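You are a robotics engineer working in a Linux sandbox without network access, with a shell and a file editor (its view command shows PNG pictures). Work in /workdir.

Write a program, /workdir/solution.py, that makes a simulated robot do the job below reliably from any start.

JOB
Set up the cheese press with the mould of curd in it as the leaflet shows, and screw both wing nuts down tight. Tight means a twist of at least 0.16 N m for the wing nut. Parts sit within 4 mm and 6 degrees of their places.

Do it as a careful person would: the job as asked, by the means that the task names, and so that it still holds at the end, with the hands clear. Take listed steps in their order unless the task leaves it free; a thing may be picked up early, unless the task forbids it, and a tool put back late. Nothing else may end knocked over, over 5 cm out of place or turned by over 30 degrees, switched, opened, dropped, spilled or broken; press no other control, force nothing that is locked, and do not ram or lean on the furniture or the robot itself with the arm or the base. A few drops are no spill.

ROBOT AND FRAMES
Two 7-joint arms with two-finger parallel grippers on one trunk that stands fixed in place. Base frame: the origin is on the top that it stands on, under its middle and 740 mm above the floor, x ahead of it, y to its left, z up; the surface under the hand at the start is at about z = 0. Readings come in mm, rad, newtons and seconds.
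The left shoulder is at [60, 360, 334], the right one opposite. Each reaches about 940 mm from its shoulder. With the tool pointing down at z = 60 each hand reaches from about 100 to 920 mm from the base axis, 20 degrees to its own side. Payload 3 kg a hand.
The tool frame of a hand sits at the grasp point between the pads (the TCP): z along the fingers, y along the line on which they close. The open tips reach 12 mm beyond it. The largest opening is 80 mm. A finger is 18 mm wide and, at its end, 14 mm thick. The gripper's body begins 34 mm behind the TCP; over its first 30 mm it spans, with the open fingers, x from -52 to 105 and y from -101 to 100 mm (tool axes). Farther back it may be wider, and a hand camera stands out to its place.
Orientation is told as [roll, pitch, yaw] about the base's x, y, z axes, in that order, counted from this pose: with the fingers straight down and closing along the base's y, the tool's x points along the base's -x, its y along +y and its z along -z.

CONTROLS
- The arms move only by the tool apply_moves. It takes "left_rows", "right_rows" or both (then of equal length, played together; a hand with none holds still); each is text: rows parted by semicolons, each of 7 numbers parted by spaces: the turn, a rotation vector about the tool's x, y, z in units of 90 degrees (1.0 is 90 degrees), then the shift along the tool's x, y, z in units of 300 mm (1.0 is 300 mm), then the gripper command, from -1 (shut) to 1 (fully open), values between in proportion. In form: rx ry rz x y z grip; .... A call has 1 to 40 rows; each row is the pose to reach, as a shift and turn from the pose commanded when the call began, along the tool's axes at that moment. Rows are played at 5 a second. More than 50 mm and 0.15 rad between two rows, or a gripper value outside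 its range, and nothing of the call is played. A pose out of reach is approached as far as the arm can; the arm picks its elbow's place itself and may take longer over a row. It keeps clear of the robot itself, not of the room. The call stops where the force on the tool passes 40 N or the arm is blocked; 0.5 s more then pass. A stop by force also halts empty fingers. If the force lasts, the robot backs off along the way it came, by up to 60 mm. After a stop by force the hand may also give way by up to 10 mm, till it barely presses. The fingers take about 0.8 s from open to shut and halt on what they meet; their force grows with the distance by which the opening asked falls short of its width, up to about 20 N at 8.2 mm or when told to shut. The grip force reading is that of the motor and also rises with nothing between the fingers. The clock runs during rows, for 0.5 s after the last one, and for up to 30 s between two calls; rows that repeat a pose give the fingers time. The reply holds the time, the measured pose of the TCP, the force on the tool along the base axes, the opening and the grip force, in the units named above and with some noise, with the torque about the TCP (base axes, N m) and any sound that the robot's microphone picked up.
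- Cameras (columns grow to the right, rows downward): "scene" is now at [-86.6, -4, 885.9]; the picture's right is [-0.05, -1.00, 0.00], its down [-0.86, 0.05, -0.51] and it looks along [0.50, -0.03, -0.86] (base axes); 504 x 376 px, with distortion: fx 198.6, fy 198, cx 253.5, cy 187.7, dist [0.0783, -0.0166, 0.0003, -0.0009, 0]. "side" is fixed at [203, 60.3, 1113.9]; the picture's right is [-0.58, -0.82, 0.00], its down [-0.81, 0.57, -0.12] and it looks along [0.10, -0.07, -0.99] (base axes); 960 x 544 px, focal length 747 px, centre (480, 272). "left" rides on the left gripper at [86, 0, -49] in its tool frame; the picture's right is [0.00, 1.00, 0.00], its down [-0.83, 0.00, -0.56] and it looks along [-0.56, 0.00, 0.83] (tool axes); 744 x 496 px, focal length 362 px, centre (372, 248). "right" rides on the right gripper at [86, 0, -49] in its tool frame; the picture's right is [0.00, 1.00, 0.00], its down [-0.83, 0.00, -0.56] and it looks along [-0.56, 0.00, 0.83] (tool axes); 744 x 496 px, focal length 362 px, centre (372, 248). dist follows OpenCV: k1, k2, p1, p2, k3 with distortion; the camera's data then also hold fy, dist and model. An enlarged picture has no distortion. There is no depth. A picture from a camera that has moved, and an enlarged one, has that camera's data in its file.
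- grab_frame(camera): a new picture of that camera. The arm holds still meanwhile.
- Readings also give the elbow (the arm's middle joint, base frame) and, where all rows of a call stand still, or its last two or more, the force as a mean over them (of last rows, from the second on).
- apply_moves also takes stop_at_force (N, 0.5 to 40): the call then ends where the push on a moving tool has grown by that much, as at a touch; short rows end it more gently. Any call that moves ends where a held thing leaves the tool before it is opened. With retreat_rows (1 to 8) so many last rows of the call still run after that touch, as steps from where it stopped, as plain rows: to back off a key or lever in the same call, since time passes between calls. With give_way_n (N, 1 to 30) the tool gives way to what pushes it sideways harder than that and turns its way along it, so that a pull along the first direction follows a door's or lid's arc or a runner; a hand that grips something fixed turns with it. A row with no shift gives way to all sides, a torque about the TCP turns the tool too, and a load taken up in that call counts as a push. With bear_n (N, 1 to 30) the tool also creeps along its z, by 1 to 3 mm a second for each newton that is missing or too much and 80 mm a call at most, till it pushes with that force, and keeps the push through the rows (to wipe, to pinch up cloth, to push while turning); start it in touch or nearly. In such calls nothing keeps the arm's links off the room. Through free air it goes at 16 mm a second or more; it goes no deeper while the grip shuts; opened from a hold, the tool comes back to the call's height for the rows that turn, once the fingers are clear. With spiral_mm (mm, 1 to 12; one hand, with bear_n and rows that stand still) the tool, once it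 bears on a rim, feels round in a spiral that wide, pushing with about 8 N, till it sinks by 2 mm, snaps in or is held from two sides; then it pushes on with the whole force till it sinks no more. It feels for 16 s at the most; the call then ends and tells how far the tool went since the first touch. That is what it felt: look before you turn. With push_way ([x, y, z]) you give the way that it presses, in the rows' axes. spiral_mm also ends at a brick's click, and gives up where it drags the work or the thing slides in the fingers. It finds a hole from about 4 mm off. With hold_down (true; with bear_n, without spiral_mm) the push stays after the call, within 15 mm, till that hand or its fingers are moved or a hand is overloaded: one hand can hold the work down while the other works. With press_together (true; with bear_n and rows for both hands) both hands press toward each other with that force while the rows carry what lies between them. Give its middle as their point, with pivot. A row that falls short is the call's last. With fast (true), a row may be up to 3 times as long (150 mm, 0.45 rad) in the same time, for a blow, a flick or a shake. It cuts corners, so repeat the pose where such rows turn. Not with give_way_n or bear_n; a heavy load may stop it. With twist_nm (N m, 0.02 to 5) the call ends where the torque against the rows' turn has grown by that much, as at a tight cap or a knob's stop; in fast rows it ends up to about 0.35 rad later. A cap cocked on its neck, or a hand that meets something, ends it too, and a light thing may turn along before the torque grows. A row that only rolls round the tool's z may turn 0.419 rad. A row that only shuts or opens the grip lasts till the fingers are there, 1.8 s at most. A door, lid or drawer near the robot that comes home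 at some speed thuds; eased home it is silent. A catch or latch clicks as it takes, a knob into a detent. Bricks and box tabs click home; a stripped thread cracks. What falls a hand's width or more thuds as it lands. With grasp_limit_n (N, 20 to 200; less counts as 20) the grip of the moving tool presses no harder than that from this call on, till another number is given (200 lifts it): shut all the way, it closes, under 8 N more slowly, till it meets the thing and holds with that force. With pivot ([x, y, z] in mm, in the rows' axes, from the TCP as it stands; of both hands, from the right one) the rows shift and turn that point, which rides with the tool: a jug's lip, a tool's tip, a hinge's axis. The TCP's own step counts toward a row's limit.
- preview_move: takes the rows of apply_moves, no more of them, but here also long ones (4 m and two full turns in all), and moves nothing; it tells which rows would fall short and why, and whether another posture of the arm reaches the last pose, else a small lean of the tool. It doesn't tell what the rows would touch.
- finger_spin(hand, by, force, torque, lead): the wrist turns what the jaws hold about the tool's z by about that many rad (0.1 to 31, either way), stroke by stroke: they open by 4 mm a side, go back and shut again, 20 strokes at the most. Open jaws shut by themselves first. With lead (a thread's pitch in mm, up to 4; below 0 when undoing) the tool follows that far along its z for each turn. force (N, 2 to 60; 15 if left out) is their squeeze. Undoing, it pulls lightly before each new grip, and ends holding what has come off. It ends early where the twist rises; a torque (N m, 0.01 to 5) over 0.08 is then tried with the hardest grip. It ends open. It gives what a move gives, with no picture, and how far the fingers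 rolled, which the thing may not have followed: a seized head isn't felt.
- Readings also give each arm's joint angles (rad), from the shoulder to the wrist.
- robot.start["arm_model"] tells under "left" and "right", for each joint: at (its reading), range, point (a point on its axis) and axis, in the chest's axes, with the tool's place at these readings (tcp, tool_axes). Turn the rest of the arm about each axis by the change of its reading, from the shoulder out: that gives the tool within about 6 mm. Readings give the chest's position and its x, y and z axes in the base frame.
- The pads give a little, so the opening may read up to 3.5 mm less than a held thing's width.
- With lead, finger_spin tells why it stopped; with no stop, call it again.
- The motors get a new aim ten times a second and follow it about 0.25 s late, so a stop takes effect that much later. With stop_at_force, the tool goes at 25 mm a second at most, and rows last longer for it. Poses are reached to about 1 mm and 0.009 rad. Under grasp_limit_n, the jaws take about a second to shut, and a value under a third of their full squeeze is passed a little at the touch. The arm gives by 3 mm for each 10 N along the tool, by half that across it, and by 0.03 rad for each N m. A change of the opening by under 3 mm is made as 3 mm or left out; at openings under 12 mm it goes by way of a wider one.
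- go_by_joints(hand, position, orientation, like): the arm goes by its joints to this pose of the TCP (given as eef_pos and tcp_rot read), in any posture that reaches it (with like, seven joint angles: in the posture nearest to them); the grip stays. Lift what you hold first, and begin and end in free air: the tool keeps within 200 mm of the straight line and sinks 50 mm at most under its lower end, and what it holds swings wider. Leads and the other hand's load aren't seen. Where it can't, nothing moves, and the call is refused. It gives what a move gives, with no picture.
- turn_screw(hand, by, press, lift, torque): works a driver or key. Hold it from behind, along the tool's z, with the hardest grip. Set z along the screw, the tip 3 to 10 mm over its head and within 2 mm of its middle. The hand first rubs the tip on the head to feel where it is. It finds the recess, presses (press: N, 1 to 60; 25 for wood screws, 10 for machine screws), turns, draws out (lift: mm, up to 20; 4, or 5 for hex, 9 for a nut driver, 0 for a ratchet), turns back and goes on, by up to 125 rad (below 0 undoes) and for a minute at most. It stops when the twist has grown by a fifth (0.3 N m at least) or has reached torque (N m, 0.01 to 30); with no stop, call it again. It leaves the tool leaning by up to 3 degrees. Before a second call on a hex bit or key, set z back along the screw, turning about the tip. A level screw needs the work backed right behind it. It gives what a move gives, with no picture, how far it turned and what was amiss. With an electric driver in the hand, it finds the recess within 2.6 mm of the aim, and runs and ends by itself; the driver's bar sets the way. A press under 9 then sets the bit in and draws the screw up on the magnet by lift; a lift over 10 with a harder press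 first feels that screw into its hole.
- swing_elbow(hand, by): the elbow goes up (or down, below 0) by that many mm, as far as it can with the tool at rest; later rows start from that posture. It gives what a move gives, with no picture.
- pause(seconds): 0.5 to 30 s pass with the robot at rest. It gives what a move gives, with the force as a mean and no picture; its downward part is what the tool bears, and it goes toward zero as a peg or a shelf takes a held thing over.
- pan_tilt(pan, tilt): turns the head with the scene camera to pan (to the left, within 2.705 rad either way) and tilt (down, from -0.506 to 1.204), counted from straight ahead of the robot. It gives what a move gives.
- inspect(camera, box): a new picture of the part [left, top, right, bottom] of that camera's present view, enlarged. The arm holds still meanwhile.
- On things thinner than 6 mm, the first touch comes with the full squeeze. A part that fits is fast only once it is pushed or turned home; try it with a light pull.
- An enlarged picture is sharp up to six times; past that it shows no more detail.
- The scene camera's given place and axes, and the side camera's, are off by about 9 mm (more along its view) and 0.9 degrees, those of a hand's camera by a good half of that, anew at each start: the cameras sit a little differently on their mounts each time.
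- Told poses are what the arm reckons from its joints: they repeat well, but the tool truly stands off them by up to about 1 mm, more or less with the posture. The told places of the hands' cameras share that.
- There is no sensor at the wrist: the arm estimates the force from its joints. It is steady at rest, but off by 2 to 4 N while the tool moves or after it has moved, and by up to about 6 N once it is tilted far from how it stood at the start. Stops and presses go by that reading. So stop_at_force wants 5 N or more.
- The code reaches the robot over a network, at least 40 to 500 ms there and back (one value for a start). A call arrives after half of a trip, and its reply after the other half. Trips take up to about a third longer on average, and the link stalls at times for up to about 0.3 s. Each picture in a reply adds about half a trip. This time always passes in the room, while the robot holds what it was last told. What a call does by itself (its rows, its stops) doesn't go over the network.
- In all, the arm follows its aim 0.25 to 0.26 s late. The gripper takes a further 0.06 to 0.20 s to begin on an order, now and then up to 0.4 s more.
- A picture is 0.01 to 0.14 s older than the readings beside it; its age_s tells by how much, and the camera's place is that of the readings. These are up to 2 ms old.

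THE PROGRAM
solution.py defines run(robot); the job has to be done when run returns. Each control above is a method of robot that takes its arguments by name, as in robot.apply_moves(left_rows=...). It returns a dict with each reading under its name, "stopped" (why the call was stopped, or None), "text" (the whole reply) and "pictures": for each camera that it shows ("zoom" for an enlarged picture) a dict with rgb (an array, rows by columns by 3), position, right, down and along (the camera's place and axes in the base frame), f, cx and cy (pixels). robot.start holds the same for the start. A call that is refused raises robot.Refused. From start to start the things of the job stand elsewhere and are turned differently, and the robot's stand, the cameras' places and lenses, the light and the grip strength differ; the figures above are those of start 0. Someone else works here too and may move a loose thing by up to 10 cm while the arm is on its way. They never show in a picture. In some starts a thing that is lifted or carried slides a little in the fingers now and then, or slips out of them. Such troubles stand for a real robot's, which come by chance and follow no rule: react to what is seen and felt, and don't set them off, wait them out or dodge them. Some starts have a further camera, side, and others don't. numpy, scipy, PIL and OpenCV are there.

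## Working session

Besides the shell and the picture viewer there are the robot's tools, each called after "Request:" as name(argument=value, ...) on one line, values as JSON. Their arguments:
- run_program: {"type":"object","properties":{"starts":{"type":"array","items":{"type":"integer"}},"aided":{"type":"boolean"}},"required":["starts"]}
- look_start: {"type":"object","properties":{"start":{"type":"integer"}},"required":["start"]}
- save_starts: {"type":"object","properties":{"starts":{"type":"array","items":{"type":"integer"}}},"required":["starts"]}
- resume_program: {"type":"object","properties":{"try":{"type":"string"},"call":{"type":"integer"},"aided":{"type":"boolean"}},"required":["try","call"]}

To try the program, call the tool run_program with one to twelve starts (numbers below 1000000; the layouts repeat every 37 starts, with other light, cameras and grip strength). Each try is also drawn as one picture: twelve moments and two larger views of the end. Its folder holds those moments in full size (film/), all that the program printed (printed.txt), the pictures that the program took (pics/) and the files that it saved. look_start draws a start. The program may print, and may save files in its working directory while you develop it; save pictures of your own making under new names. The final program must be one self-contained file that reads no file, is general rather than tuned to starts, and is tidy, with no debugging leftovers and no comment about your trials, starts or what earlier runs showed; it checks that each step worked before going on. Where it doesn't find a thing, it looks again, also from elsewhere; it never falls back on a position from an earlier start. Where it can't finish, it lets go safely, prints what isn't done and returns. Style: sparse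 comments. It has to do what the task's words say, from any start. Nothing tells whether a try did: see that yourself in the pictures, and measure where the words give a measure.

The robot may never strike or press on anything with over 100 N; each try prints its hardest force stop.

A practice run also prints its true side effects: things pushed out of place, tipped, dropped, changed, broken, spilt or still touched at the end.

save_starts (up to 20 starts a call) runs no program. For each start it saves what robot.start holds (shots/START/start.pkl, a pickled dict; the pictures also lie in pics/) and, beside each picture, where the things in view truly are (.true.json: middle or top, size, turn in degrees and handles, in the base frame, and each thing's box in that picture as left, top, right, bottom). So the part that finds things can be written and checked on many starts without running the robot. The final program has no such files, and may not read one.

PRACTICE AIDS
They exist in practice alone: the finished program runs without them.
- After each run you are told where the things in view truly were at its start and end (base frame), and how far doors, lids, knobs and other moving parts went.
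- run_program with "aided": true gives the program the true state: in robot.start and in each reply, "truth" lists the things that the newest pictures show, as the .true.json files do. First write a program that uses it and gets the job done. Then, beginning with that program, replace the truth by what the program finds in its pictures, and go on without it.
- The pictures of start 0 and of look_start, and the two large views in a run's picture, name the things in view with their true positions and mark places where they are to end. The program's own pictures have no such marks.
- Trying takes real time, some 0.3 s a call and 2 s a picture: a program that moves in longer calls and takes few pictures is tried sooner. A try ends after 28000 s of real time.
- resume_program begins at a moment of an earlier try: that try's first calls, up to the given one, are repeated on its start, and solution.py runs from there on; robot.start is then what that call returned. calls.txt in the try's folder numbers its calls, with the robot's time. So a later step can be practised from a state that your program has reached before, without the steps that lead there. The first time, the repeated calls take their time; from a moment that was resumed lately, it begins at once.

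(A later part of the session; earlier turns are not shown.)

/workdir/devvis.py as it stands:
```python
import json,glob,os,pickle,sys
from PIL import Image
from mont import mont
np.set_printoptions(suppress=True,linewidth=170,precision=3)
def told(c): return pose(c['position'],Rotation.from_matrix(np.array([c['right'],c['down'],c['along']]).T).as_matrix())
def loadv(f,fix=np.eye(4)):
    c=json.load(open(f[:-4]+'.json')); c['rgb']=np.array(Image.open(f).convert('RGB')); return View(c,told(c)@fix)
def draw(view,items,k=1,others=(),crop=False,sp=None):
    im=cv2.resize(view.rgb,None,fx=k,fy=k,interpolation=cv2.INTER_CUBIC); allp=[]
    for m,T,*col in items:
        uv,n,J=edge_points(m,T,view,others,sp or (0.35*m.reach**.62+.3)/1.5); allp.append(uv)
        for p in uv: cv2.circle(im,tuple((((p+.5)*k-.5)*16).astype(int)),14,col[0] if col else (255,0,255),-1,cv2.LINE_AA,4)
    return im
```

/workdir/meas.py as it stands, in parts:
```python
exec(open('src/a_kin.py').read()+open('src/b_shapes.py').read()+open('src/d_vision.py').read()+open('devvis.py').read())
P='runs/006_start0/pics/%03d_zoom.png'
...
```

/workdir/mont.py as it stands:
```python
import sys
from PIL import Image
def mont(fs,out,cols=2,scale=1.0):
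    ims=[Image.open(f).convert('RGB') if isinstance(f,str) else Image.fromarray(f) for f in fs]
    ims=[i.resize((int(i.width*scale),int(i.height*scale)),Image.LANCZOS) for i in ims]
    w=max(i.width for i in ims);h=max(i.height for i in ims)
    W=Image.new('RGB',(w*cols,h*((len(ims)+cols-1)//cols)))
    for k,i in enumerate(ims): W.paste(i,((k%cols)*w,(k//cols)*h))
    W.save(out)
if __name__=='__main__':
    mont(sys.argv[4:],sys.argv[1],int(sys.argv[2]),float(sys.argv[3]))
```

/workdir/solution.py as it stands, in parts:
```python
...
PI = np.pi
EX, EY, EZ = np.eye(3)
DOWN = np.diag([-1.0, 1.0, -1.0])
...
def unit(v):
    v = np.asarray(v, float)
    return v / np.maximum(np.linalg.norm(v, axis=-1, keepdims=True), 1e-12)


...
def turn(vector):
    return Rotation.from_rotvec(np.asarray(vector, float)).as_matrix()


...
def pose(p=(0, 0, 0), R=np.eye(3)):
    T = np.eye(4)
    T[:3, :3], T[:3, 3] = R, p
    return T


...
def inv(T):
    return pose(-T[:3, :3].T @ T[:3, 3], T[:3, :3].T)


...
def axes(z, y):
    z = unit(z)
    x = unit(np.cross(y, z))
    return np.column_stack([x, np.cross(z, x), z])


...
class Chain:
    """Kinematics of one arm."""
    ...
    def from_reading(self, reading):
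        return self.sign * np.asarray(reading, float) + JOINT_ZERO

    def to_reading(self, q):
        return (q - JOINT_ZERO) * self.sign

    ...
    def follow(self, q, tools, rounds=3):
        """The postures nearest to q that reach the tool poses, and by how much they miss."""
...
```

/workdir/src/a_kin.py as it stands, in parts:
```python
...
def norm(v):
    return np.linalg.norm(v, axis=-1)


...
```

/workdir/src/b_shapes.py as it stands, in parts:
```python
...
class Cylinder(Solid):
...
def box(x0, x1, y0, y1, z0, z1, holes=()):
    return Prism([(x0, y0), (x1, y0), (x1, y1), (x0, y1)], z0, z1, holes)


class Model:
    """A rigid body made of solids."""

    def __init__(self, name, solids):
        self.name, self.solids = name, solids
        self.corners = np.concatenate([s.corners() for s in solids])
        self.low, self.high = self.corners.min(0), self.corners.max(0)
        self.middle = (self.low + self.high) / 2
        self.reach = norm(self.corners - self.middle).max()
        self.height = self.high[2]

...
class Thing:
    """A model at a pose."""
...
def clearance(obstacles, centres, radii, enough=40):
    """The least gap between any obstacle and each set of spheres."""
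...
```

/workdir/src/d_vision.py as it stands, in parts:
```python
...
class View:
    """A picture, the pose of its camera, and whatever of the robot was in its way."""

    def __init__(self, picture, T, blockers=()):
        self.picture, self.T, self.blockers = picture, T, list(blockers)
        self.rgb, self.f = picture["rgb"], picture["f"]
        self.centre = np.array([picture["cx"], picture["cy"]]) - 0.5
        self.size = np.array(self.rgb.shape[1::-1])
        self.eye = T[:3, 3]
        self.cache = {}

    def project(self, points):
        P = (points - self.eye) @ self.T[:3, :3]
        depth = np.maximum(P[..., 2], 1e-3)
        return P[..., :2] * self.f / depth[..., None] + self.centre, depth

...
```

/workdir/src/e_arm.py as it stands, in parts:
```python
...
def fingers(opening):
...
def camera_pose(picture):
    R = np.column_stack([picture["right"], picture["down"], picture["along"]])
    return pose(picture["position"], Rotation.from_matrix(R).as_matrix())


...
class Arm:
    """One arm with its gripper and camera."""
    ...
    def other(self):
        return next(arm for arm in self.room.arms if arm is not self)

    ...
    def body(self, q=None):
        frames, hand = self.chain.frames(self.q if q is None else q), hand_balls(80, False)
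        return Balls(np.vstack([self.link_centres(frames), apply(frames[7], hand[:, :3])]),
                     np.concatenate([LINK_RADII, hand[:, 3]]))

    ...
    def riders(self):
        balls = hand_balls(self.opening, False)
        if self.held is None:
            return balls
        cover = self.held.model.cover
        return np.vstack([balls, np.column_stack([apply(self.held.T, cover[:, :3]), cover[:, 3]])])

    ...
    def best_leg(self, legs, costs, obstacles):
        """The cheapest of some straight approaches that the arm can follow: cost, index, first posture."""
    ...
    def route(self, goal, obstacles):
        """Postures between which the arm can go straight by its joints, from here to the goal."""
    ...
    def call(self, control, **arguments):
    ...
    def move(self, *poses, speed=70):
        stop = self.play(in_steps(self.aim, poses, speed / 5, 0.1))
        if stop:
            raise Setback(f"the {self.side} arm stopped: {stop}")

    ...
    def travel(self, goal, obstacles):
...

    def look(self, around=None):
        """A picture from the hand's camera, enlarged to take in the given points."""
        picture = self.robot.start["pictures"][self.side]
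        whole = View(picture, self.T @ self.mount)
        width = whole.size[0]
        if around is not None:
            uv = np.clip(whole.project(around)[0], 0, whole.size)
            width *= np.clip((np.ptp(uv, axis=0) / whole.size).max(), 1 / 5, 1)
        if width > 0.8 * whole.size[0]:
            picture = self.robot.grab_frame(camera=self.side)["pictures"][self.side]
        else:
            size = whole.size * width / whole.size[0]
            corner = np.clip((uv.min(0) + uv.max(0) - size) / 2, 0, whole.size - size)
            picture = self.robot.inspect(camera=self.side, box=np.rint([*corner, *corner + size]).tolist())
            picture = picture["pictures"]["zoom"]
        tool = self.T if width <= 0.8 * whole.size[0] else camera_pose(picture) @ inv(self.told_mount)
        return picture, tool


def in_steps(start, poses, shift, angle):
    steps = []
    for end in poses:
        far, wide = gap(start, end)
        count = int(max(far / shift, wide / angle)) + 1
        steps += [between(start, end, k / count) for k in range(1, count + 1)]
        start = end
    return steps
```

```bash
cd /workdir && python - <<'E'
s=open('src/e_arm.py').read()
i=s.index('    def look(self, around=None):'); j=s.index('def in_steps')
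s=s[:i]+'''    def look(self, around=None):
        """A picture from the hand's camera, enlarged to take in the given points."""
        whole = View(self.robot.start["pictures"][self.side], self.T, self.mount)
        share = 1
        if around is not None:
            uv = np.clip(whole.project(around)[0], 0, whole.size)
            share = max((np.ptp(uv, axis=0) / whole.size).max(), 1 / 5)
        if share > 0.8:
            picture = self.robot.grab_frame(camera=self.side)["pictures"][self.side]
        else:
            size = whole.size * share
            corner = np.clip((uv.min(0) + uv.max(0) - size) / 2, 0, whole.size - size)
            frame = np.rint([*corner, *corner + size]).astype(int).tolist()
            picture = self.robot.inspect(camera=self.side, box=frame)["pictures"]["zoom"]
        tool = camera_pose(picture) @ inv(self.told_mount)
        return View(picture, tool, self.mount, [Thing(fingers(self.opening), tool)])


'''+s[j:]
open('src/e_arm.py','w').write(s)
s=open('src/d_vision.py').read()
s=s.replace('''    """A picture, the pose of its camera, and whatever of the robot was in its way."""

    def __init__(self, picture, T, blockers=()):
        self.picture, self.T, self.blockers = picture, T, list(blockers)''','''    """A picture from a hand's camera, and whatever of the robot was in its way."""

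    def __init__(self, picture, tool, mount, blockers=()):
        self.picture, self.tool, self.T, self.blockers = picture, tool, tool @ mount, list(blockers)''').replace("self.eye = T[:3, 3]","self.eye = self.T[:3, 3]")
open('src/d_vision.py','w').write(s)
s=open('src/b_shapes.py').read()
s=s.replace('''    def __init__(self, name, solids):
        self.name, self.solids = name, solids''','''    def __init__(self, solids):
        self.solids = solids''')
open('src/b_shapes.py','w').write(s)
E
cat > src/f_room.py <<'E'


# ---------------------------------------------------------------- the room

def block(*bounds):
    return Thing(Model([box(*bounds)]))


def robot_stand(arms):
    """The arms' feet and the camera mast between them."""
    stand = [Thing(Model([Cylinder(75, 0, 170), Cylinder(70, 0, 800, at=(-20, 0))]))]
    foot = Model([Cylinder(72, 0, 140), box(-155, 20, -95, 95, 0, 20), box(-135, 0, -75, 75, 0, 120)])
    return stand + [Thing(foot, pose(arm.chain.shoulder * (1, 1, 0))) for arm in arms]


# Where the left camera stands and looks (x, y) during a survey, and its roll; mirrored on the right.
SURVEY = [((250, 60, 450), (330, 60), -0.5), ((400, 170, 440), (340, 230), -1.2), ((320, 310, 450), (330, 310), 0),
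          ((400, 470, 440), (330, 400), 1.2), ((260, 550, 450), (330, 520), 0.4)]


class Room:
    def __init__(self, robot):
        self.robot, self.readings = robot, robot.start
        self.arms = [Arm(self, side) for side in ("left", "right")]
        self.stand = robot_stand(self.arms)
        self.furniture = [block(130, 900, -900, 900, -50, 262), block(650, 900, -900, 900, 0, 900)]
        self.parts = []

    def obstacles(self, arm, without=(), other=None):
        parts = [part for part in self.parts if part not in without]
        return self.stand + self.furniture + parts + [arm.other.body(other)]

    def park_posture(self, arm):
        return np.array([0.85 * np.sign(arm.chain.shoulder[1]), -0.55, 0, -2.15, 0, 1.6, 0])

    def park(self, arm):
        if abs(arm.q - self.park_posture(arm)).max() > 0.3:
            arm.travel(self.park_posture(arm), self.obstacles(arm))

    def draw_back(self):
        for arm in self.arms:
            x, y, z = arm.T[:3, 3]
            arm.move(pose((min(x, 470), y, max(z, 390)), arm.T[:3, :3]), speed=120)

    def view_from(self, arm, eye, at, roll):
        along = unit(np.subtract(at, eye))
        camera = pose(eye, axes(along, turn(EZ * roll) @ EX))
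        _, _, q = arm.best_leg(np.array([[camera @ inv(arm.mount)]]), np.zeros(1), self.obstacles(arm))
        if q is None:
            return None
        arm.travel(q, self.obstacles(arm))
        return arm.look()

    def survey(self, arm):
        self.park(arm.other)
        side = np.sign(arm.chain.shoulder[1])
        views = [self.view_from(arm, (x, side * y, z), (u, side * v, 0), side * roll)
                 for (x, y, z), (u, v), roll in SURVEY]
        return [view for view in views if view]
E
cat > build.sh <<'E'
#!/bin/bash
# usage: build.sh [extra files...]  -> solution.py
cd /workdir; cat src/[a-z]_*.py "$@" > solution.py
E
chmod +x build.sh
cat > fake.py <<'E'
# kinematic stand-in for the robot (no physics, no pictures)
import pickle
class Fake:
    class Refused(Exception): pass
    def __init__(s,n):
        s.start=pickle.load(open(f'/workdir/shots/{n}/start.pkl','rb')); s.ch={h:Chain(h,s.start) for h in('left','right')}
        s.q={h:s.ch[h].from_reading(s.start[h+'_joint angles']) for h in s.ch}; s.op={h:80. for h in s.ch}; s.calls=0
        s.mount={h:inv(s.ch[h].tool(s.q[h]))@camera_pose(s.start['pictures'][h]) for h in s.ch}
    def r(s):
        s.calls+=1; o={'stopped':None,'text':''}
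        for h in s.ch:
            T=s.ch[h].tool(s.q[h]); o[h+'_eef_pos']=T[:3,3]; o[h+'_tcp_rot']=Rotation.from_matrix(T[:3,:3]@DOWN).as_euler('xyz'); o[h+'_joint angles']=s.ch[h].to_reading(s.q[h]); o[h+'_opening']=s.op[h]
        return o
    def go_by_joints(s,hand,position,orientation,like): s.q[hand]=s.ch[hand].from_reading(like); return s.r()
    def apply_moves(s,**k):
        for h in s.ch:
            if h+'_rows' in k:
                A=s.ch[h].tool(s.q[h])
                for row in k[h+'_rows'].split(';'):
                    v=np.array(row.split(),float); s.q[h]=s.ch[h].follow(s.q[h],A@pose(v[3:6]*300,turn(v[:3]*PI/2)))[0]; s.op[h]=(v[6]+1)*40
        return s.r()
    def grab_frame(s,camera):
        C=s.ch[camera].tool(s.q[camera])@s.mount[camera]; p=dict(s.start['pictures'][camera]); p.update(position=C[:3,3],right=C[:3,0],down=C[:3,1],along=C[:3,2]); return {'pictures':{camera:p}}
E
cat > dev.py <<'E'
import glob as _g
for _f in sorted(_g.glob('/workdir/src/[a-z]_*.py')): exec(compile(open(_f).read(),_f,'exec'))
exec(open('/workdir/devvis.py').read()); exec(open('/workdir/fake.py').read())
import time
E
cat > /tmp/t.py <<'E'
exec(open('dev.py').read())
for n in range(37):
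    t=time.time(); rb=Fake(n); room=Room(rb)
    g=[round(float(a.clearance(a.q[None],[a.other.body()],a.riders())[0])) for a in room.arms]
    room.draw_back()
    g+=[round(float(a.clearance(a.q[None],room.obstacles(a),a.riders())[0])) for a in room.arms]
    V=[room.survey(a) for a in room.arms]
    print(n,g,[len(v) for v in V],rb.calls,round(time.time()-t,2))
for v in V[0]: print(v.tool[:3,3],v.tool[:3,2])
E
python /tmp/t.py
```

```text
0 [40, 40, 40, 40] [5, 5] 18 0.07
1 [40, 40, 40, 40] [5, 5] 17 0.06
2 [40, 40, 40, 40] [5, 5] 18 0.06
3 [40, 40, 40, 40] [5, 5] 17 0.06
4 [40, 40, 40, 40] [5, 5] 17 0.06
5 [40, 40, 40, 40] [5, 5] 18 0.06
6 [40, 40, 40, 40] [5, 5] 18 0.06
7 [40, 40, 40, 40] [5, 5] 17 0.06
8 [40, 40, 40, 40] [5, 5] 18 0.06
9 [40, 40, 40, 40] [5, 5] 18 0.06
10 [40, 40, 40, 40] [5, 5] 17 0.06
11 [40, 40, 40, 40] [5, 5] 16 0.06
12 [40, 40, 40, 40] [5, 5] 16 0.06
13 [40, 40, 40, 40] [5, 5] 19 0.06
14 [40, 40, 40, 40] [5, 5] 19 0.06
15 [40, 40, 40, 40] [5, 5] 18 0.06
16 [40, 40, 40, 40] [5, 5] 19 0.05
17 [40, 40, 40, 40] [5, 5] 19 0.06
18 [40, 40, 40, 40] [5, 5] 17 0.05
19 [40, 40, 40, 40] [5, 5] 18 0.05
20 [40, 40, 40, 40] [5, 5] 17 0.06
21 [40, 40, 40, 40] [5, 5] 18 0.05
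22 [40, 40, 40, 40] [5, 5] 17 0.05
23 [40, 40, 40, 40] [5, 5] 19 0.06
24 [40, 40, 40, 40] [5, 5] 16 0.06
25 [40, 40, 40, 40] [5, 5] 19 0.06
26 [40, 40, 40, 40] [5, 5] 18 0.06
27 [40, 40, 40, 40] [5, 5] 16 0.05
28 [40, 40, 40, 40] [5, 5] 16 0.05
29 [40, 40, 40, 40] [5, 5] 18 0.05
30 [40, 40, 40, 40] [5, 5] 17 0.06
31 [40, 40, 40, 40] [5, 5] 17 0.05
32 [40, 40, 40, 40] [5, 5] 17 0.05
33 [40, 40, 40, 40] [5, 5] 18 0.06
34 [40, 40, 40, 40] [5, 5] 18 0.05
35 [40, 40, 40, 40] [5, 5] 18 0.06
36 [40, 40, 40, 40] [5, 5] 17 0.05
[307.095  36.235 369.647] [-0.339  0.273 -0.9  ]
[404.424 137.161 344.171] [-0.304  0.629 -0.715]
[370.354 309.669 361.991] [-0.543  0.    -0.839]
[402.835 500.547 343.356] [-0.318 -0.645 -0.695]
[317.798 563.181 367.739] [-0.384 -0.279 -0.88 ]
```

```bash
cd /workdir && cat > /tmp/x.py <<'E'

def run(robot):
    import pickle
    room=Room(robot); room.draw_back()
    out={'views':[],'start':{k:v for k,v in robot.start.items() if k not in('pictures','truth')}}
    for arm in room.arms:
        for v in room.survey(arm): out['views'].append((arm.side,v.picture,v.tool,arm.mount))
    out['truth']=robot.preview_move(left_rows='0 0 0 0 0 0 1')['truth']
    pickle.dump(out,open('survey.pkl','wb')); print(len(out['views']),len(out['truth']))
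E
./build.sh /tmp/x.py
```

```text
(no output)
```

Request:
run_program(starts=[37,38,39,41,43,47,49,50,57,63,69,71], aided=true)

```text
start 37: the program ran to its end; ended at 42 s after 27 calls; force stops 0; side effects: none; picture: runs/013_start37/film.png
truly, at the start (base frame, mm): cheese press frame middle [318.0, 40.0, 135.0], turned -90.0 degrees; whey dish middle [305.0, 325.0, 24.0], turned -90.0 degrees; drain plate middle [462.0, 325.0, 23.0], turned -90.0 degrees; mould of curd middle [472.0, -225.0, 55.0], turned -90.0 degrees; round follower middle [285.0, -220.0, 26.0], turned -90.0 degrees; pusher block middle [442.0, -374.0, 40.0], turned 29.0 degrees; wooden press bar middle [380.0, 208.0, 31.0], turned 0.0 degrees; metal top bar middle [380.0, -128.0, 26.0], turned 0.0 degrees; thick washer middle [260.0, -320.0, 24.0], turned -90.0 degrees; thick washer middle [366.0, -320.0, 24.0], turned -90.0 degrees; pressure spring middle [194.0, 180.0, 16.0], turned -24.0 degrees; thick washer middle [313.0, -320.0, 24.0], turned -90.0 degrees; thick washer middle [419.0, -320.0, 24.0], turned -90.0 degrees; pressure spring middle [336.0, 449.0, 28.0], turned -32.0 degrees; wing nut middle [420.0, 427.0, 24.0], turned -90.0 degrees; wing nut middle [490.0, 427.0, 24.0], turned -90.0 degrees
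truly, at the end (base frame, mm): cheese press frame middle [318.0, 40.0, 135.0], turned -90.0 degrees; whey dish middle [305.0, 325.0, 24.0], turned -90.0 degrees; drain plate middle [462.0, 325.0, 23.0], turned -90.0 degrees; mould of curd middle [472.0, -225.0, 55.0], turned -90.0 degrees; round follower middle [285.0, -220.0, 26.0], turned -90.0 degrees; pusher block middle [442.0, -374.0, 40.0], turned 29.0 degrees; wooden press bar middle [380.0, 208.0, 31.0], turned 0.0 degrees; metal top bar middle [380.0, -128.0, 26.0], turned 0.0 degrees; thick washer middle [260.0, -320.0, 24.0], turned -90.0 degrees; thick washer middle [366.0, -320.0, 24.0], turned -90.0 degrees; pressure spring middle [194.0, 180.0, 16.0], turned -24.0 degrees; thick washer middle [313.0, -320.0, 24.0], turned -90.0 degrees; thick washer middle [419.0, -320.0, 24.0], turned -90.0 degrees; pressure spring middle [336.0, 449.0, 28.0], turned -32.0 degrees; wing nut middle [420.0, 427.0, 24.0], turned -90.0 degrees; wing nut middle [490.0, 427.0, 24.0], turned -90.0 degrees
10 16

start 38: the program ran to its end; ended at 35 s after 27 calls; force stops 0; side effects: none; picture: runs/013_start38/film.png
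truly, at the start (base frame, mm): cheese press frame middle [318.0, 53.0, 135.0], turned 1.0 degrees; whey dish middle [305.0, 325.0, 24.0], turned -90.0 degrees; drain plate middle [462.0, 325.0, 23.0], turned -90.0 degrees; mould of curd middle [472.0, -225.0, 55.0], turned -90.0 degrees; round follower middle [187.0, -173.0, 20.0], turned -143.0 degrees; pusher block middle [313.0, -232.0, 40.0], turned 168.0 degrees; wooden press bar middle [380.0, 208.0, 31.0], turned 0.0 degrees; metal top bar middle [380.0, -128.0, 26.0], turned 0.0 degrees; thick washer middle [260.0, -320.0, 24.0], turned -90.0 degrees; thick washer middle [366.0, -320.0, 24.0], turned -90.0 degrees; pressure spring middle [197.0, 439.0, 10.0], turned -94.0 degrees; thick washer middle [313.0, -320.0, 24.0], turned -90.0 degrees; thick washer middle [419.0, -320.0, 24.0], turned -90.0 degrees; pressure spring middle [325.0, 430.0, 28.0], turned -90.0 degrees; wing nut middle [401.0, 458.0, 22.0], turned -88.0 degrees; wing nut middle [490.0, 427.0, 24.0], turned -90.0 degrees
truly, at the end (base frame, mm): cheese press frame middle [318.0, 53.0, 135.0], turned 1.0 degrees; whey dish middle [305.0, 325.0, 24.0], turned -90.0 degrees; drain plate middle [462.0, 325.0, 23.0], turned -90.0 degrees; mould of curd middle [472.0, -225.0, 55.0], turned -90.0 degrees; round follower middle [187.0, -173.0, 20.0], turned -143.0 degrees; pusher block middle [313.0, -232.0, 40.0], turned 168.0 degrees; wooden press bar middle [380.0, 208.0, 31.0], turned 0.0 degrees; metal top bar middle [380.0, -128.0, 26.0], turned 0.0 degrees; thick washer middle [260.0, -320.0, 24.0], turned -90.0 degrees; thick washer middle [366.0, -320.0, 24.0], turned -90.0 degrees; pressure spring middle [197.0, 439.0, 10.0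], turned -94.0 degrees; thick washer middle [313.0, -320.0, 24.0], turned -90.0 degrees; thick washer middle [419.0, -320.0, 24.0], turned -90.0 degrees; pressure spring middle [325.0, 430.0, 28.0], turned -90.0 degrees; wing nut middle [401.0, 458.0, 22.0], turned -88.0 degrees; wing nut middle [490.0, 427.0, 24.0], turned -90.0 degrees
10 16

start 39: the program crashed; ended at 14 s after 8 calls; force stops 0; side effects: none; picture: runs/013_start39/film.png
truly, at the start (base frame, mm): cheese press frame middle [313.0, 67.0, 135.0], turned -5.0 degrees; whey dish middle [305.0, 325.0, 24.0], turned -90.0 degrees; drain plate middle [462.0, 325.0, 23.0], turned -90.0 degrees; mould of curd middle [472.0, -225.0, 55.0], turned -90.0 degrees; round follower middle [184.0, -147.0, 20.0], turned 74.0 degrees; pusher block middle [359.0, -265.0, 40.0], turned -28.0 degrees; wooden press bar middle [380.0, 208.0, 31.0], turned 0.0 degrees; metal top bar middle [380.0, -128.0, 26.0], turned 0.0 degrees; thick washer middle [260.0, -320.0, 24.0], turned -90.0 degrees; thick washer middle [366.0, -320.0, 24.0], turned -90.0 degrees; pressure spring middle [286.0, 455.0, 28.0], turned 77.0 degrees; thick washer middle [313.0, -320.0, 24.0], turned -90.0 degrees; thick washer middle [419.0, -320.0, 24.0], turned -90.0 degrees; pressure spring middle [325.0, 430.0, 28.0], turned -90.0 degrees; wing nut middle [427.0, 470.0, 11.0], turned -81.0 degrees; wing nut middle [500.0, 475.0, 12.0], turned -16.0 degrees
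truly, at the end (base frame, mm): cheese press frame middle [313.0, 67.0, 135.0], turned -5.0 degrees; whey dish middle [305.0, 325.0, 24.0], turned -90.0 degrees; drain plate middle [462.0, 325.0, 23.0], turned -90.0 degrees; mould of curd middle [472.0, -225.0, 55.0], turned -90.0 degrees; round follower middle [184.0, -147.0, 20.0], turned 74.0 degrees; pusher block middle [359.0, -265.0, 40.0], turned -28.0 degrees; wooden press bar middle [380.0, 208.0, 31.0], turned 0.0 degrees; metal top bar middle [380.0, -128.0, 26.0], turned 0.0 degrees; thick washer middle [260.0, -320.0, 24.0], turned -90.0 degrees; thick washer middle [366.0, -320.0, 24.0], turned -90.0 degrees; pressure spring middle [286.0, 455.0, 28.0], turned 77.0 degrees; thick washer middle [313.0, -320.0, 24.0], turned -90.0 degrees; thick washer middle [419.0, -320.0, 24.0], turned -90.0 degrees; pressure spring middle [325.0, 430.0, 28.0], turned -90.0 degrees; wing nut middle [427.0, 470.0, 11.0], turned -81.0 degrees; wing nut middle [500.0, 475.0, 12.0], turned -16.0 degrees
Traceback (most recent call last):
  File "solution.py", line 919, in run
    for v in room.survey(arm): out['views'].append((arm.side,v.picture,v.tool,arm.mount))
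             ~~~~~~~~~~~^^^^^
  File "solution.py", line 910, in survey
    views = [self.view_from(arm, (x, side * y, z), (u, side * v, 0), side * roll)
             ~~~~~~~~~~~~~~^^^^^^^^^^^^^^^^^^^^^^^^^^^^^^^^^^^^^^^^^^^^^^^^^^^^^^
  File "solution.py", line 904, in view_from
    arm.travel(q, self.obstacles(arm))
    ~~~~~~~~~~^^^^^^^^^^^^^^^^^^^^^^^^
  File "solution.py", line 825, in travel
    raise Setback(f"the {self.side} arm left its way: {stop}")
<run_path>.Setback: the left arm left its way: None

start 41: the program ran to its end; ended at 40 s after 28 calls; force stops 0; side effects: none; picture: runs/013_start41/film.png
truly, at the start (base frame, mm): cheese press frame middle [304.0, 72.0, 133.0], turned 178.0 degrees; whey dish middle [299.0, 328.0, 24.0], turned -90.0 degrees; drain plate middle [456.0, 327.0, 23.0], turned -90.0 degrees; mould of curd middle [464.0, -223.0, 55.0], turned -90.0 degrees; round follower middle [277.0, -217.0, 26.0], turned -90.0 degrees; pusher block middle [559.0, -355.0, 20.0], turned 92.0 degrees; wooden press bar middle [374.0, 211.0, 31.0], turned 0.0 degrees; metal top bar middle [373.0, -125.0, 26.0], turned 0.0 degrees; thick washer middle [252.0, -317.0, 24.0], turned -90.0 degrees; thick washer middle [358.0, -317.0, 24.0], turned -90.0 degrees; pressure spring middle [208.0, 462.0, 16.0], turned 69.0 degrees; thick washer middle [305.0, -317.0, 24.0], turned -90.0 degrees; thick washer middle [411.0, -318.0, 24.0], turned -90.0 degrees; pressure spring middle [315.0, 453.0, 28.0], turned 123.0 degrees; wing nut middle [415.0, 429.0, 24.0], turned -90.0 degrees; wing nut middle [494.0, 453.0, 22.0], turned -81.0 degrees
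truly, at the end (base frame, mm): cheese press frame middle [304.0, 72.0, 133.0], turned 178.0 degrees; whey dish middle [299.0, 328.0, 24.0], turned -90.0 degrees; drain plate middle [456.0, 327.0, 23.0], turned -90.0 degrees; mould of curd middle [464.0, -223.0, 55.0], turned -90.0 degrees; round follower middle [277.0, -217.0, 26.0], turned -90.0 degrees; pusher block middle [559.0, -355.0, 20.0], turned 92.0 degrees; wooden press bar middle [374.0, 211.0, 31.0], turned 0.0 degrees; metal top bar middle [373.0, -125.0, 26.0], turned 0.0 degrees; thick washer middle [252.0, -317.0, 24.0], turned -90.0 degrees; thick washer middle [358.0, -317.0, 24.0], turned -90.0 degrees; pressure spring middle [208.0, 462.0, 16.0], turned 69.0 degrees; thick washer middle [305.0, -317.0, 24.0], turned -90.0 degrees; thick washer middle [411.0, -318.0, 24.0], turned -90.0 degrees; pressure spring middle [315.0, 453.0, 28.0], turned 123.0 degrees; wing nut middle [415.0, 429.0, 24.0], turned -90.0 degrees; wing nut middle [494.0, 453.0, 22.0], turned -81.0 degrees
10 16

start 43: the program crashed; ended at 26 s after 20 calls; force stops 0; side effects: none; picture: runs/013_start43/film.png
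truly, at the start (base frame, mm): cheese press frame middle [318.0, 140.0, 135.0], turned -90.0 degrees; whey dish middle [194.0, 556.0, 20.0], turned -165.0 degrees; drain plate middle [462.0, 425.0, 23.0], turned -90.0 degrees; mould of curd middle [532.0, -131.0, 55.0], turned -150.0 degrees; round follower middle [179.0, -58.0, 14.0], turned 130.0 degrees; pusher block middle [566.0, -254.0, 20.0], turned -89.0 degrees; wooden press bar middle [380.0, 308.0, 31.0], turned 0.0 degrees; metal top bar middle [380.0, -28.0, 26.0], turned 0.0 degrees; thick washer middle [260.0, -220.0, 24.0], turned -90.0 degrees; thick washer middle [366.0, -220.0, 24.0], turned -90.0 degrees; pressure spring middle [193.0, 282.0, 10.0], turned -91.0 degrees; thick washer middle [313.0, -220.0, 24.0], turned -90.0 degrees; thick washer middle [419.0, -220.0, 24.0], turned -90.0 degrees; pressure spring middle [309.0, 587.0, 10.0], turned -1.0 degrees; wing nut middle [435.0, 549.0, 22.0], turned -67.0 degrees; wing nut middle [517.0, 551.0, 22.0], turned -100.0 degrees
truly, at the end (base frame, mm): cheese press frame middle [318.0, 140.0, 135.0], turned -90.0 degrees; whey dish middle [194.0, 556.0, 20.0], turned -165.0 degrees; drain plate middle [462.0, 425.0, 23.0], turned -90.0 degrees; mould of curd middle [532.0, -131.0, 55.0], turned -150.0 degrees; round follower middle [179.0, -58.0, 14.0], turned 130.0 degrees; pusher block middle [566.0, -254.0, 20.0], turned -89.0 degrees; wooden press bar middle [380.0, 308.0, 31.0], turned 0.0 degrees; metal top bar middle [380.0, -28.0, 26.0], turned 0.0 degrees; thick washer middle [260.0, -220.0, 24.0], turned -90.0 degrees; thick washer middle [366.0, -220.0, 24.0], turned -90.0 degrees; pressure spring middle [193.0, 282.0,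 10.0], turned -91.0 degrees; thick washer middle [313.0, -220.0, 24.0], turned -90.0 degrees; thick washer middle [419.0, -220.0, 24.0], turned -90.0 degrees; pressure spring middle [309.0, 587.0, 10.0], turned -1.0 degrees; wing nut middle [435.0, 549.0, 22.0], turned -67.0 degrees; wing nut middle [517.0, 551.0, 22.0], turned -100.0 degrees
Traceback (most recent call last):
  File "solution.py", line 919, in run
    for v in room.survey(arm): out['views'].append((arm.side,v.picture,v.tool,arm.mount))
             ~~~~~~~~~~~^^^^^
  File "solution.py", line 910, in survey
    views = [self.view_from(arm, (x, side * y, z), (u, side * v, 0), side * roll)
             ~~~~~~~~~~~~~~^^^^^^^^^^^^^^^^^^^^^^^^^^^^^^^^^^^^^^^^^^^^^^^^^^^^^^
  File "solution.py", line 904, in view_from
    arm.travel(q, self.obstacles(arm))
    ~~~~~~~~~~^^^^^^^^^^^^^^^^^^^^^^^^
  File "solution.py", line 825, in travel
    raise Setback(f"the {self.side} arm left its way: {stop}")
<run_path>.Setback: the right arm left its way: None

start 47: the program crashed; ended at 25 s after 19 calls; force stops 0; side effects: none; picture: runs/013_start47/film.png
truly, at the start (base frame, mm): cheese press frame middle [318.0, -60.0, 135.0], turned -90.0 degrees; whey dish middle [184.0, 231.0, 19.0], turned 165.0 degrees; drain plate middle [462.0, 225.0, 23.0], turned -90.0 degrees; mould of curd middle [553.0, -343.0, 52.0], turned -96.0 degrees; round follower middle [285.0, -320.0, 26.0], turned -90.0 degrees; pusher block middle [488.0, -457.0, 40.0], turned 86.0 degrees; wooden press bar middle [380.0, 108.0, 31.0], turned 0.0 degrees; metal top bar middle [380.0, -228.0, 26.0], turned 0.0 degrees; thick washer middle [260.0, -420.0, 24.0], turned -90.0 degrees; thick washer middle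 [366.0, -420.0, 24.0], turned -90.0 degrees; pressure spring middle [197.0, 43.0, 16.0], turned -28.0 degrees; thick washer middle [313.0, -420.0, 24.0], turned -90.0 degrees; thick washer middle [419.0, -420.0, 24.0], turned -90.0 degrees; pressure spring middle [325.0, 330.0, 28.0], turned -90.0 degrees; wing nut middle [413.0, 348.0, 22.0], turned 20.0 degrees; wing nut middle [495.0, 372.0, 11.0], turned -161.0 degrees
truly, at the end (base frame, mm): cheese press frame middle [318.0, -60.0, 135.0], turned -90.0 degrees; whey dish middle [184.0, 231.0, 19.0], turned 165.0 degrees; drain plate middle [462.0, 225.0, 23.0], turned -90.0 degrees; mould of curd middle [553.0, -343.0, 52.0], turned -96.0 degrees; round follower middle [285.0, -320.0, 26.0], turned -90.0 degrees; pusher block middle [488.0, -457.0, 40.0], turned 86.0 degrees; wooden press bar middle [380.0, 108.0, 31.0], turned 0.0 degrees; metal top bar middle [380.0, -228.0, 26.0], turned 0.0 degrees; thick washer middle [260.0, -420.0, 24.0], turned -90.0 degrees; thick washer middle [366.0, -420.0, 24.0], turned -90.0 degrees; pressure spring middle [197.0, 43.0, 16.0], turned -28.0 degrees; thick washer middle [313.0, -420.0, 24.0], turned -90.0 degrees; thick washer middle [419.0, -420.0, 24.0], turned -90.0 degrees; pressure spring middle [325.0, 330.0, 28.0], turned -90.0 degrees; wing nut middle [413.0, 348.0, 22.0], turned 20.0 degrees; wing nut middle [495.0, 372.0, 11.0], turned -161.0 degrees
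Traceback (most recent call last):
  File "solution.py", line 919, in run
    for v in room.survey(arm): out['views'].append((arm.side,v.picture,v.tool,arm.mount))
             ~~~~~~~~~~~^^^^^
  File "solution.py", line 910, in survey
    views = [self.view_from(arm, (x, side * y, z), (u, side * v, 0), side * roll)
             ~~~~~~~~~~~~~~^^^^^^^^^^^^^^^^^^^^^^^^^^^^^^^^^^^^^^^^^^^^^^^^^^^^^^
  File "solution.py", line 904, in view_from
    arm.travel(q, self.obstacles(arm))
    ~~~~~~~~~~^^^^^^^^^^^^^^^^^^^^^^^^
  File "solution.py", line 825, in travel
    raise Setback(f"the {self.side} arm left its way: {stop}")
<run_path>.Setback: the right arm left its way: None

start 49: the program ran to its end; ended at 27 s after 26 calls; force stops 0; side effects: none; picture: runs/013_start49/film.png
truly, at the start (base frame, mm): cheese press frame middle [268.0, -110.0, 135.0], turned -90.0 degrees; whey dish middle [255.0, 175.0, 24.0], turned -90.0 degrees; drain plate middle [412.0, 175.0, 23.0], turned -90.0 degrees; mould of curd middle [464.0, -374.0, 55.0], turned 151.0 degrees; round follower middle [113.0, -479.0, 14.0], turned -167.0 degrees; pusher block middle [318.0, -519.0, 40.0], turned -177.0 degrees; wooden press bar middle [330.0, 58.0, 31.0], turned 0.0 degrees; metal top bar middle [330.0, -278.0, 26.0], turned 0.0 degrees; thick washer middle [210.0, -470.0, 24.0], turned -90.0 degrees; thick washer middle [316.0, -470.0, 24.0], turned -90.0 degrees; pressure spring middle [146.0, 198.0, 16.0], turned 79.0 degrees; thick washer middle [263.0, -470.0, 24.0], turned -90.0 degrees; thick washer middle [369.0, -470.0, 24.0], turned -90.0 degrees; pressure spring middle [275.0, 280.0, 28.0], turned -90.0 degrees; wing nut middle [370.0, 277.0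, 24.0], turned -90.0 degrees; wing nut middle [440.0, 277.0, 24.0], turned -90.0 degrees
truly, at the end (base frame, mm): cheese press frame middle [268.0, -110.0, 135.0], turned -90.0 degrees; whey dish middle [255.0, 175.0, 24.0], turned -90.0 degrees; drain plate middle [412.0, 175.0, 23.0], turned -90.0 degrees; mould of curd middle [464.0, -374.0, 55.0], turned 151.0 degrees; round follower middle [113.0, -479.0, 14.0], turned -167.0 degrees; pusher block middle [318.0, -519.0, 40.0], turned -177.0 degrees; wooden press bar middle [330.0, 58.0, 31.0], turned 0.0 degrees; metal top bar middle [330.0, -278.0, 26.0], turned 0.0 degrees; thick washer middle [210.0, -470.0, 24.0], turned -90.0 degrees; thick washer middle [316.0, -470.0, 24.0], turned -90.0 degrees; pressure spring middle [146.0, 198.0, 16.0], turned 79.0 degrees; thick washer middle [263.0, -470.0, 24.0], turned -90.0 degrees; thick washer middle [369.0, -470.0, 24.0], turned -90.0 degrees; pressure spring middle [275.0, 280.0, 28.0], turned -90.0 degrees; wing nut middle [370.0, 277.0, 24.0], turned -90.0 degrees; wing nut middle [440.0, 277.0, 24.0], turned -90.0 degrees
10 16

start 50: the program ran to its end; ended at 40 s after 27 calls; force stops 0; side effects: none; picture: runs/013_start50/film.png
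truly, at the start (base frame, mm): cheese press frame middle [318.0, -110.0, 135.0], turned -90.0 degrees; whey dish middle [166.0, 192.0, 18.0], turned 50.0 degrees; drain plate middle [462.0, 175.0, 23.0], turned -90.0 degrees; mould of curd middle [525.0, -374.0, 55.0], turned 178.0 degrees; round follower middle [186.0, -354.0, 20.0], turned -15.0 degrees; pusher block middle [509.0, -559.0, 20.0], turned -180.0 degrees; wooden press bar middle [380.0, 58.0, 31.0], turned 0.0 degrees; metal top bar middle [380.0, -278.0, 26.0], turned 0.0 degrees; thick washer middle [260.0, -470.0, 24.0], turned -90.0 degrees; thick washer middle [366.0, -470.0, 24.0], turned -90.0 degrees; pressure spring middle [191.0, 315.0, 16.0], turned -25.0 degrees; thick washer middle [313.0, -470.0, 24.0], turned -90.0 degrees; thick washer middle [419.0, -470.0, 24.0], turned -90.0 degrees; pressure spring middle [325.0, 280.0, 28.0], turned -90.0 degrees; wing nut middle [420.0, 277.0, 24.0], turned -90.0 degrees; wing nut middle [380.0, 321.0, 11.0], turned -64.0 degrees
truly, at the end (base frame, mm): cheese press frame middle [318.0, -110.0, 135.0], turned -90.0 degrees; whey dish middle [166.0, 192.0, 18.0], turned 50.0 degrees; drain plate middle [462.0, 175.0, 23.0], turned -90.0 degrees; mould of curd middle [525.0, -374.0, 55.0], turned 178.0 degrees; round follower middle [186.0, -354.0, 20.0], turned -15.0 degrees; pusher block middle [509.0, -559.0, 20.0], turned -180.0 degrees; wooden press bar middle [380.0, 58.0, 31.0], turned 0.0 degrees; metal top bar middle [380.0, -278.0, 26.0], turned 0.0 degrees; thick washer middle [260.0, -470.0, 24.0], turned -90.0 degrees; thick washer middle [366.0, -470.0, 24.0], turned -90.0 degrees; pressure spring middle [191.0, 315.0,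 16.0], turned -25.0 degrees; thick washer middle [313.0, -470.0, 24.0], turned -90.0 degrees; thick washer middle [419.0, -470.0, 24.0], turned -90.0 degrees; pressure spring middle [325.0, 280.0, 28.0], turned -90.0 degrees; wing nut middle [420.0, 277.0, 24.0], turned -90.0 degrees; wing nut middle [380.0, 321.0, 11.0], turned -64.0 degrees
10 16

start 57: the program crashed; ended at 37 s after 20 calls; force stops 0; side effects: none; picture: runs/013_start57/film.png
truly, at the start (base frame, mm): cheese press frame middle [318.0, 40.0, 135.0], turned -90.0 degrees; whey dish middle [305.0, 325.0, 24.0], turned -90.0 degrees; drain plate middle [462.0, 325.0, 23.0], turned -90.0 degrees; mould of curd middle [523.0, -235.0, 55.0], turned -142.0 degrees; round follower middle [187.0, -178.0, 20.0], turned -1.0 degrees; pusher block middle [375.0, -256.0, 40.0], turned 177.0 degrees; wooden press bar middle [380.0, 208.0, 31.0], turned 0.0 degrees; metal top bar middle [380.0, -128.0, 26.0], turned 0.0 degrees; thick washer middle [260.0, -320.0, 24.0], turned -90.0 degrees; thick washer middle [366.0, -320.0, 24.0], turned -90.0 degrees; pressure spring middle [182.0, 390.0, 16.0], turned -2.0 degrees; thick washer middle [313.0, -320.0, 24.0], turned -90.0 degrees; thick washer middle [419.0, -320.0, 24.0], turned -90.0 degrees; pressure spring middle [369.0, 487.0, 10.0], turned -1.0 degrees; wing nut middle [445.0, 471.0, 11.0], turned -86.0 degrees; wing nut middle [506.0, 432.0, 22.0], turned 147.0 degrees
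truly, at the end (base frame, mm): cheese press frame middle [318.0, 40.0, 135.0], turned -90.0 degrees; whey dish middle [305.0, 325.0, 24.0], turned -90.0 degrees; drain plate middle [462.0, 325.0, 23.0], turned -90.0 degrees; mould of curd middle [523.0, -235.0, 55.0], turned -142.0 degrees; round follower middle [187.0, -178.0, 20.0], turned -1.0 degrees; pusher block middle [375.0, -256.0, 40.0], turned 177.0 degrees; wooden press bar middle [380.0, 208.0, 31.0], turned 0.0 degrees; metal top bar middle [380.0, -128.0, 26.0], turned 0.0 degrees; thick washer middle [260.0, -320.0, 24.0], turned -90.0 degrees; thick washer middle [366.0, -320.0, 24.0], turned -90.0 degrees; pressure spring middle [182.0, 390.0, 16.0], turned -2.0 degrees; thick washer middle [313.0, -320.0, 24.0], turned -90.0 degrees; thick washer middle [419.0, -320.0, 24.0], turned -90.0 degrees; pressure spring middle [369.0, 487.0, 10.0], turned -1.0 degrees; wing nut middle [445.0, 471.0, 11.0], turned -86.0 degrees; wing nut middle [506.0, 432.0, 22.0], turned 147.0 degrees
Traceback (most recent call last):
  File "solution.py", line 919, in run
    for v in room.survey(arm): out['views'].append((arm.side,v.picture,v.tool,arm.mount))
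             ~~~~~~~~~~~^^^^^
  File "solution.py", line 910, in survey
    views = [self.view_from(arm, (x, side * y, z), (u, side * v, 0), side * roll)
             ~~~~~~~~~~~~~~^^^^^^^^^^^^^^^^^^^^^^^^^^^^^^^^^^^^^^^^^^^^^^^^^^^^^^
  File "solution.py", line 904, in view_from
    arm.travel(q, self.obstacles(arm))
    ~~~~~~~~~~^^^^^^^^^^^^^^^^^^^^^^^^
  File "solution.py", line 825, in travel
    raise Setback(f"the {self.side} arm left its way: {stop}")
<run_path>.Setback: the right arm left its way: None

start 63: the program crashed; ended at 29 s after 20 calls; force stops 0; side effects: none; picture: runs/013_start63/film.png
truly, at the start (base frame, mm): cheese press frame middle [262.0, -29.0, 135.0], turned -90.0 degrees; whey dish middle [248.0, 256.0, 24.0], turned -90.0 degrees; drain plate middle [405.0, 256.0, 23.0], turned -90.0 degrees; mould of curd middle [460.0, -297.0, 55.0], turned -157.0 degrees; round follower middle [230.0, -289.0, 26.0], turned -90.0 degrees; pusher block middle [354.0, -259.0, 40.0], turned 12.0 degrees; wooden press bar middle [323.0, 139.0, 31.0], turned 0.0 degrees; metal top bar middle [325.0, -197.0, 26.0], turned 0.0 degrees; thick washer middle [206.0, -390.0, 24.0], turned -90.0 degrees; thick washer middle [312.0, -389.0, 24.0], turned -90.0 degrees; pressure spring middle [143.0, 428.0, 16.0], turned -88.0 degrees; thick washer middle [259.0, -389.0, 24.0], turned -90.0 degrees; thick washer middle [365.0, -389.0, 24.0], turned -90.0 degrees; pressure spring middle [281.0, 372.0, 28.0], turned 149.0 degrees; wing nut middle [337.0, 366.0, 22.0], turned 15.0 degrees; wing nut middle [432.0, 359.0, 24.0], turned -90.0 degrees
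truly, at the end (base frame, mm): cheese press frame middle [262.0, -29.0, 135.0], turned -90.0 degrees; whey dish middle [248.0, 256.0, 24.0], turned -90.0 degrees; drain plate middle [405.0, 256.0, 23.0], turned -90.0 degrees; mould of curd middle [460.0, -297.0, 55.0], turned -157.0 degrees; round follower middle [230.0, -289.0, 26.0], turned -90.0 degrees; pusher block middle [354.0, -259.0, 40.0], turned 12.0 degrees; wooden press bar middle [323.0, 139.0, 31.0], turned 0.0 degrees; metal top bar middle [325.0, -197.0, 26.0], turned 0.0 degrees; thick washer middle [206.0, -390.0, 24.0], turned -90.0 degrees; thick washer middle [312.0, -389.0, 24.0], turned -90.0 degrees; pressure spring middle [143.0, 428.0, 16.0], turned -88.0 degrees; thick washer middle [259.0, -389.0, 24.0], turned -90.0 degrees; thick washer middle [365.0, -389.0, 24.0], turned -90.0 degrees; pressure spring middle [281.0, 372.0, 28.0], turned 149.0 degrees; wing nut middle [337.0, 366.0, 22.0], turned 15.0 degrees; wing nut middle [432.0, 359.0, 24.0], turned -90.0 degrees
Traceback (most recent call last):
  File "solution.py", line 919, in run
    for v in room.survey(arm): out['views'].append((arm.side,v.picture,v.tool,arm.mount))
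             ~~~~~~~~~~~^^^^^
  File "solution.py", line 910, in survey
    views = [self.view_from(arm, (x, side * y, z), (u, side * v, 0), side * roll)
             ~~~~~~~~~~~~~~^^^^^^^^^^^^^^^^^^^^^^^^^^^^^^^^^^^^^^^^^^^^^^^^^^^^^^
  File "solution.py", line 904, in view_from
    arm.travel(q, self.obstacles(arm))
    ~~~~~~~~~~^^^^^^^^^^^^^^^^^^^^^^^^
  File "solution.py", line 825, in travel
    raise Setback(f"the {self.side} arm left its way: {stop}")
<run_path>.Setback: the right arm left its way: None

start 69: the program crashed; ended at 8 s after 7 calls; force stops 0; side effects: none; picture: runs/013_start69/film.png
truly, at the start (base frame, mm): cheese press frame middle [269.0, -142.0, 135.0], turned 13.0 degrees; whey dish middle [255.0, 175.0, 24.0], turned -90.0 degrees; drain plate middle [412.0, 175.0, 23.0], turned -90.0 degrees; mould of curd middle [422.0, -375.0, 55.0], turned -90.0 degrees; round follower middle [235.0, -370.0, 26.0], turned -90.0 degrees; pusher block middle [330.0, -576.0, 20.0], turned 176.0 degrees; wooden press bar middle [330.0, 58.0, 31.0], turned 0.0 degrees; metal top bar middle [330.0, -278.0, 26.0], turned 0.0 degrees; thick washer middle [210.0, -470.0, 24.0], turned -90.0 degrees; thick washer middle [316.0, -470.0, 24.0], turned -90.0 degrees; pressure spring middle [159.0, 292.0, 16.0], turned -30.0 degrees; thick washer middle [263.0, -470.0, 24.0], turned -90.0 degrees; thick washer middle [369.0, -470.0, 24.0], turned -90.0 degrees; pressure spring middle [303.0, 336.0, 10.0], turned 180.0 degrees; wing nut middle [370.0, 277.0, 24.0], turned -90.0 degrees; wing nut middle [429.0, 317.0, 11.0], turned 34.0 degrees
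truly, at the end (base frame, mm): cheese press frame middle [269.0, -142.0, 135.0], turned 13.0 degrees; whey dish middle [255.0, 175.0, 24.0], turned -90.0 degrees; drain plate middle [412.0, 175.0, 23.0], turned -90.0 degrees; mould of curd middle [422.0, -375.0, 55.0], turned -90.0 degrees; round follower middle [235.0, -370.0, 26.0], turned -90.0 degrees; pusher block middle [330.0, -576.0, 20.0], turned 176.0 degrees; wooden press bar middle [330.0, 58.0, 31.0], turned 0.0 degrees; metal top bar middle [330.0, -278.0, 26.0], turned 0.0 degrees; thick washer middle [210.0, -470.0, 24.0], turned -90.0 degrees; thick washer middle [316.0, -470.0, 24.0], turned -90.0 degrees; pressure spring middle [159.0, 292.0, 16.0], turned -30.0 degrees; thick washer middle [263.0, -470.0, 24.0], turned -90.0 degrees; thick washer middle [369.0, -470.0, 24.0], turned -90.0 degrees; pressure spring middle [303.0, 336.0, 10.0], turned 180.0 degrees; wing nut middle [370.0, 277.0, 24.0], turned -90.0 degrees; wing nut middle [429.0, 317.0, 11.0], turned 34.0 degrees
Traceback (most recent call last):
  File "solution.py", line 919, in run
    for v in room.survey(arm): out['views'].append((arm.side,v.picture,v.tool,arm.mount))
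             ~~~~~~~~~~~^^^^^
  File "solution.py", line 910, in survey
    views = [self.view_from(arm, (x, side * y, z), (u, side * v, 0), side * roll)
             ~~~~~~~~~~~~~~^^^^^^^^^^^^^^^^^^^^^^^^^^^^^^^^^^^^^^^^^^^^^^^^^^^^^^
  File "solution.py", line 904, in view_from
    arm.travel(q, self.obstacles(arm))
    ~~~~~~~~~~^^^^^^^^^^^^^^^^^^^^^^^^
  File "solution.py", line 825, in travel
    raise Setback(f"the {self.side} arm left its way: {stop}")
<run_path>.Setback: the left arm left its way: None

start 71: the program ran to its end; ended at 38 s after 28 calls; force stops 0; side effects: none; picture: runs/013_start71/film.png
truly, at the start (base frame, mm): cheese press frame middle [318.0, -60.0, 135.0], turned -90.0 degrees; whey dish middle [305.0, 225.0, 24.0], turned -90.0 degrees; drain plate middle [462.0, 225.0, 23.0], turned -90.0 degrees; mould of curd middle [472.0, -325.0, 55.0], turned -90.0 degrees; round follower middle [285.0, -320.0, 26.0], turned -90.0 degrees; pusher block middle [574.0, -490.0, 20.0], turned 85.0 degrees; wooden press bar middle [380.0, 108.0, 31.0], turned 0.0 degrees; metal top bar middle [380.0, -228.0, 26.0], turned 0.0 degrees; thick washer middle [260.0, -420.0, 24.0], turned -90.0 degrees; thick washer middle [366.0, -420.0, 24.0], turned -90.0 degrees; pressure spring middle [165.0, 239.0, 16.0], turned 75.0 degrees; thick washer middle [313.0, -420.0, 24.0], turned -90.0 degrees; thick washer middle [419.0, -420.0, 24.0], turned -90.0 degrees; pressure spring middle [466.0, 343.0, 28.0], turned -4.0 degrees; wing nut middle [381.0, 368.0, 10.0], turned 14.0 degrees; wing nut middle [307.0, 367.0, 13.0], turned -2.0 degrees
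truly, at the end (base frame, mm): cheese press frame middle [318.0, -60.0, 135.0], turned -90.0 degrees; whey dish middle [305.0, 225.0, 24.0], turned -90.0 degrees; drain plate middle [462.0, 225.0, 23.0], turned -90.0 degrees; mould of curd middle [472.0, -325.0, 55.0], turned -90.0 degrees; round follower middle [285.0, -320.0, 26.0], turned -90.0 degrees; pusher block middle [574.0, -490.0, 20.0], turned 85.0 degrees; wooden press bar middle [380.0, 108.0, 31.0], turned 0.0 degrees; metal top bar middle [380.0, -228.0, 26.0], turned 0.0 degrees; thick washer middle [260.0, -420.0, 24.0], turned -90.0 degrees; thick washer middle [366.0, -420.0, 24.0], turned -90.0 degrees; pressure spring middle [165.0, 239.0, 16.0], turned 75.0 degrees; thick washer middle [313.0, -420.0, 24.0], turned -90.0 degrees; thick washer middle [419.0, -420.0, 24.0], turned -90.0 degrees; pressure spring middle [466.0, 343.0, 28.0], turned -4.0 degrees; wing nut middle [381.0, 368.0, 10.0], turned 14.0 degrees; wing nut middle [307.0, 367.0, 13.0], turned -2.0 degrees
10 16
```

```bash
cd /workdir; ls runs/013_start37; du -sh runs; df -h /workdir | tail -1
```

```text
calls.txt
film
film.png
pics
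printed.txt
solution.py
survey.pkl
299M	runs
/dev/vda        252G  2.0G   80G   3% /
```

```bash
cd /workdir && cat > /tmp/x.py <<'E'

def run(robot):
    import pickle
    np.set_printoptions(suppress=True,precision=2,linewidth=200)
    room=Room(robot); room.draw_back()
    def travel(self,goal,obstacles):
        for via in self.route(goal, obstacles):
            parts = int(norm((via - self.q) * JOINT_WEIGHTS) / 1.0) + 1
            for q in np.linspace(self.q, via, parts + 1)[1:]:
                T = self.chain.tool(q); q0=self.q
                angles = Rotation.from_matrix(T[:3, :3] @ DOWN).as_euler("xyz")
                stop = self.call("go_by_joints", hand=self.side, position=T[:3, 3].tolist(), orientation=angles.tolist(), like=self.chain.to_reading(q).tolist())
                if abs(self.q-q).max()>.04: print(self.side,'from',q0,'to',q,'dq',self.q-q,stop,room.readings['text'][:0])
                self.aim=T
    Arm.travel=travel
    out={'views':[],'start':{k:v for k,v in robot.start.items() if k not in('pictures','truth')}}
    for arm in room.arms:
        for v in room.survey(arm): out['views'].append((arm.side,v.picture,v.tool,arm.mount))
    out['truth']=robot.preview_move(left_rows='0 0 0 0 0 0 1')['truth']
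    pickle.dump(out,open('survey.pkl','wb')); print(len(out['views']),len(out['truth']))
E
./build.sh /tmp/x.py
```

```text
(no output)
```

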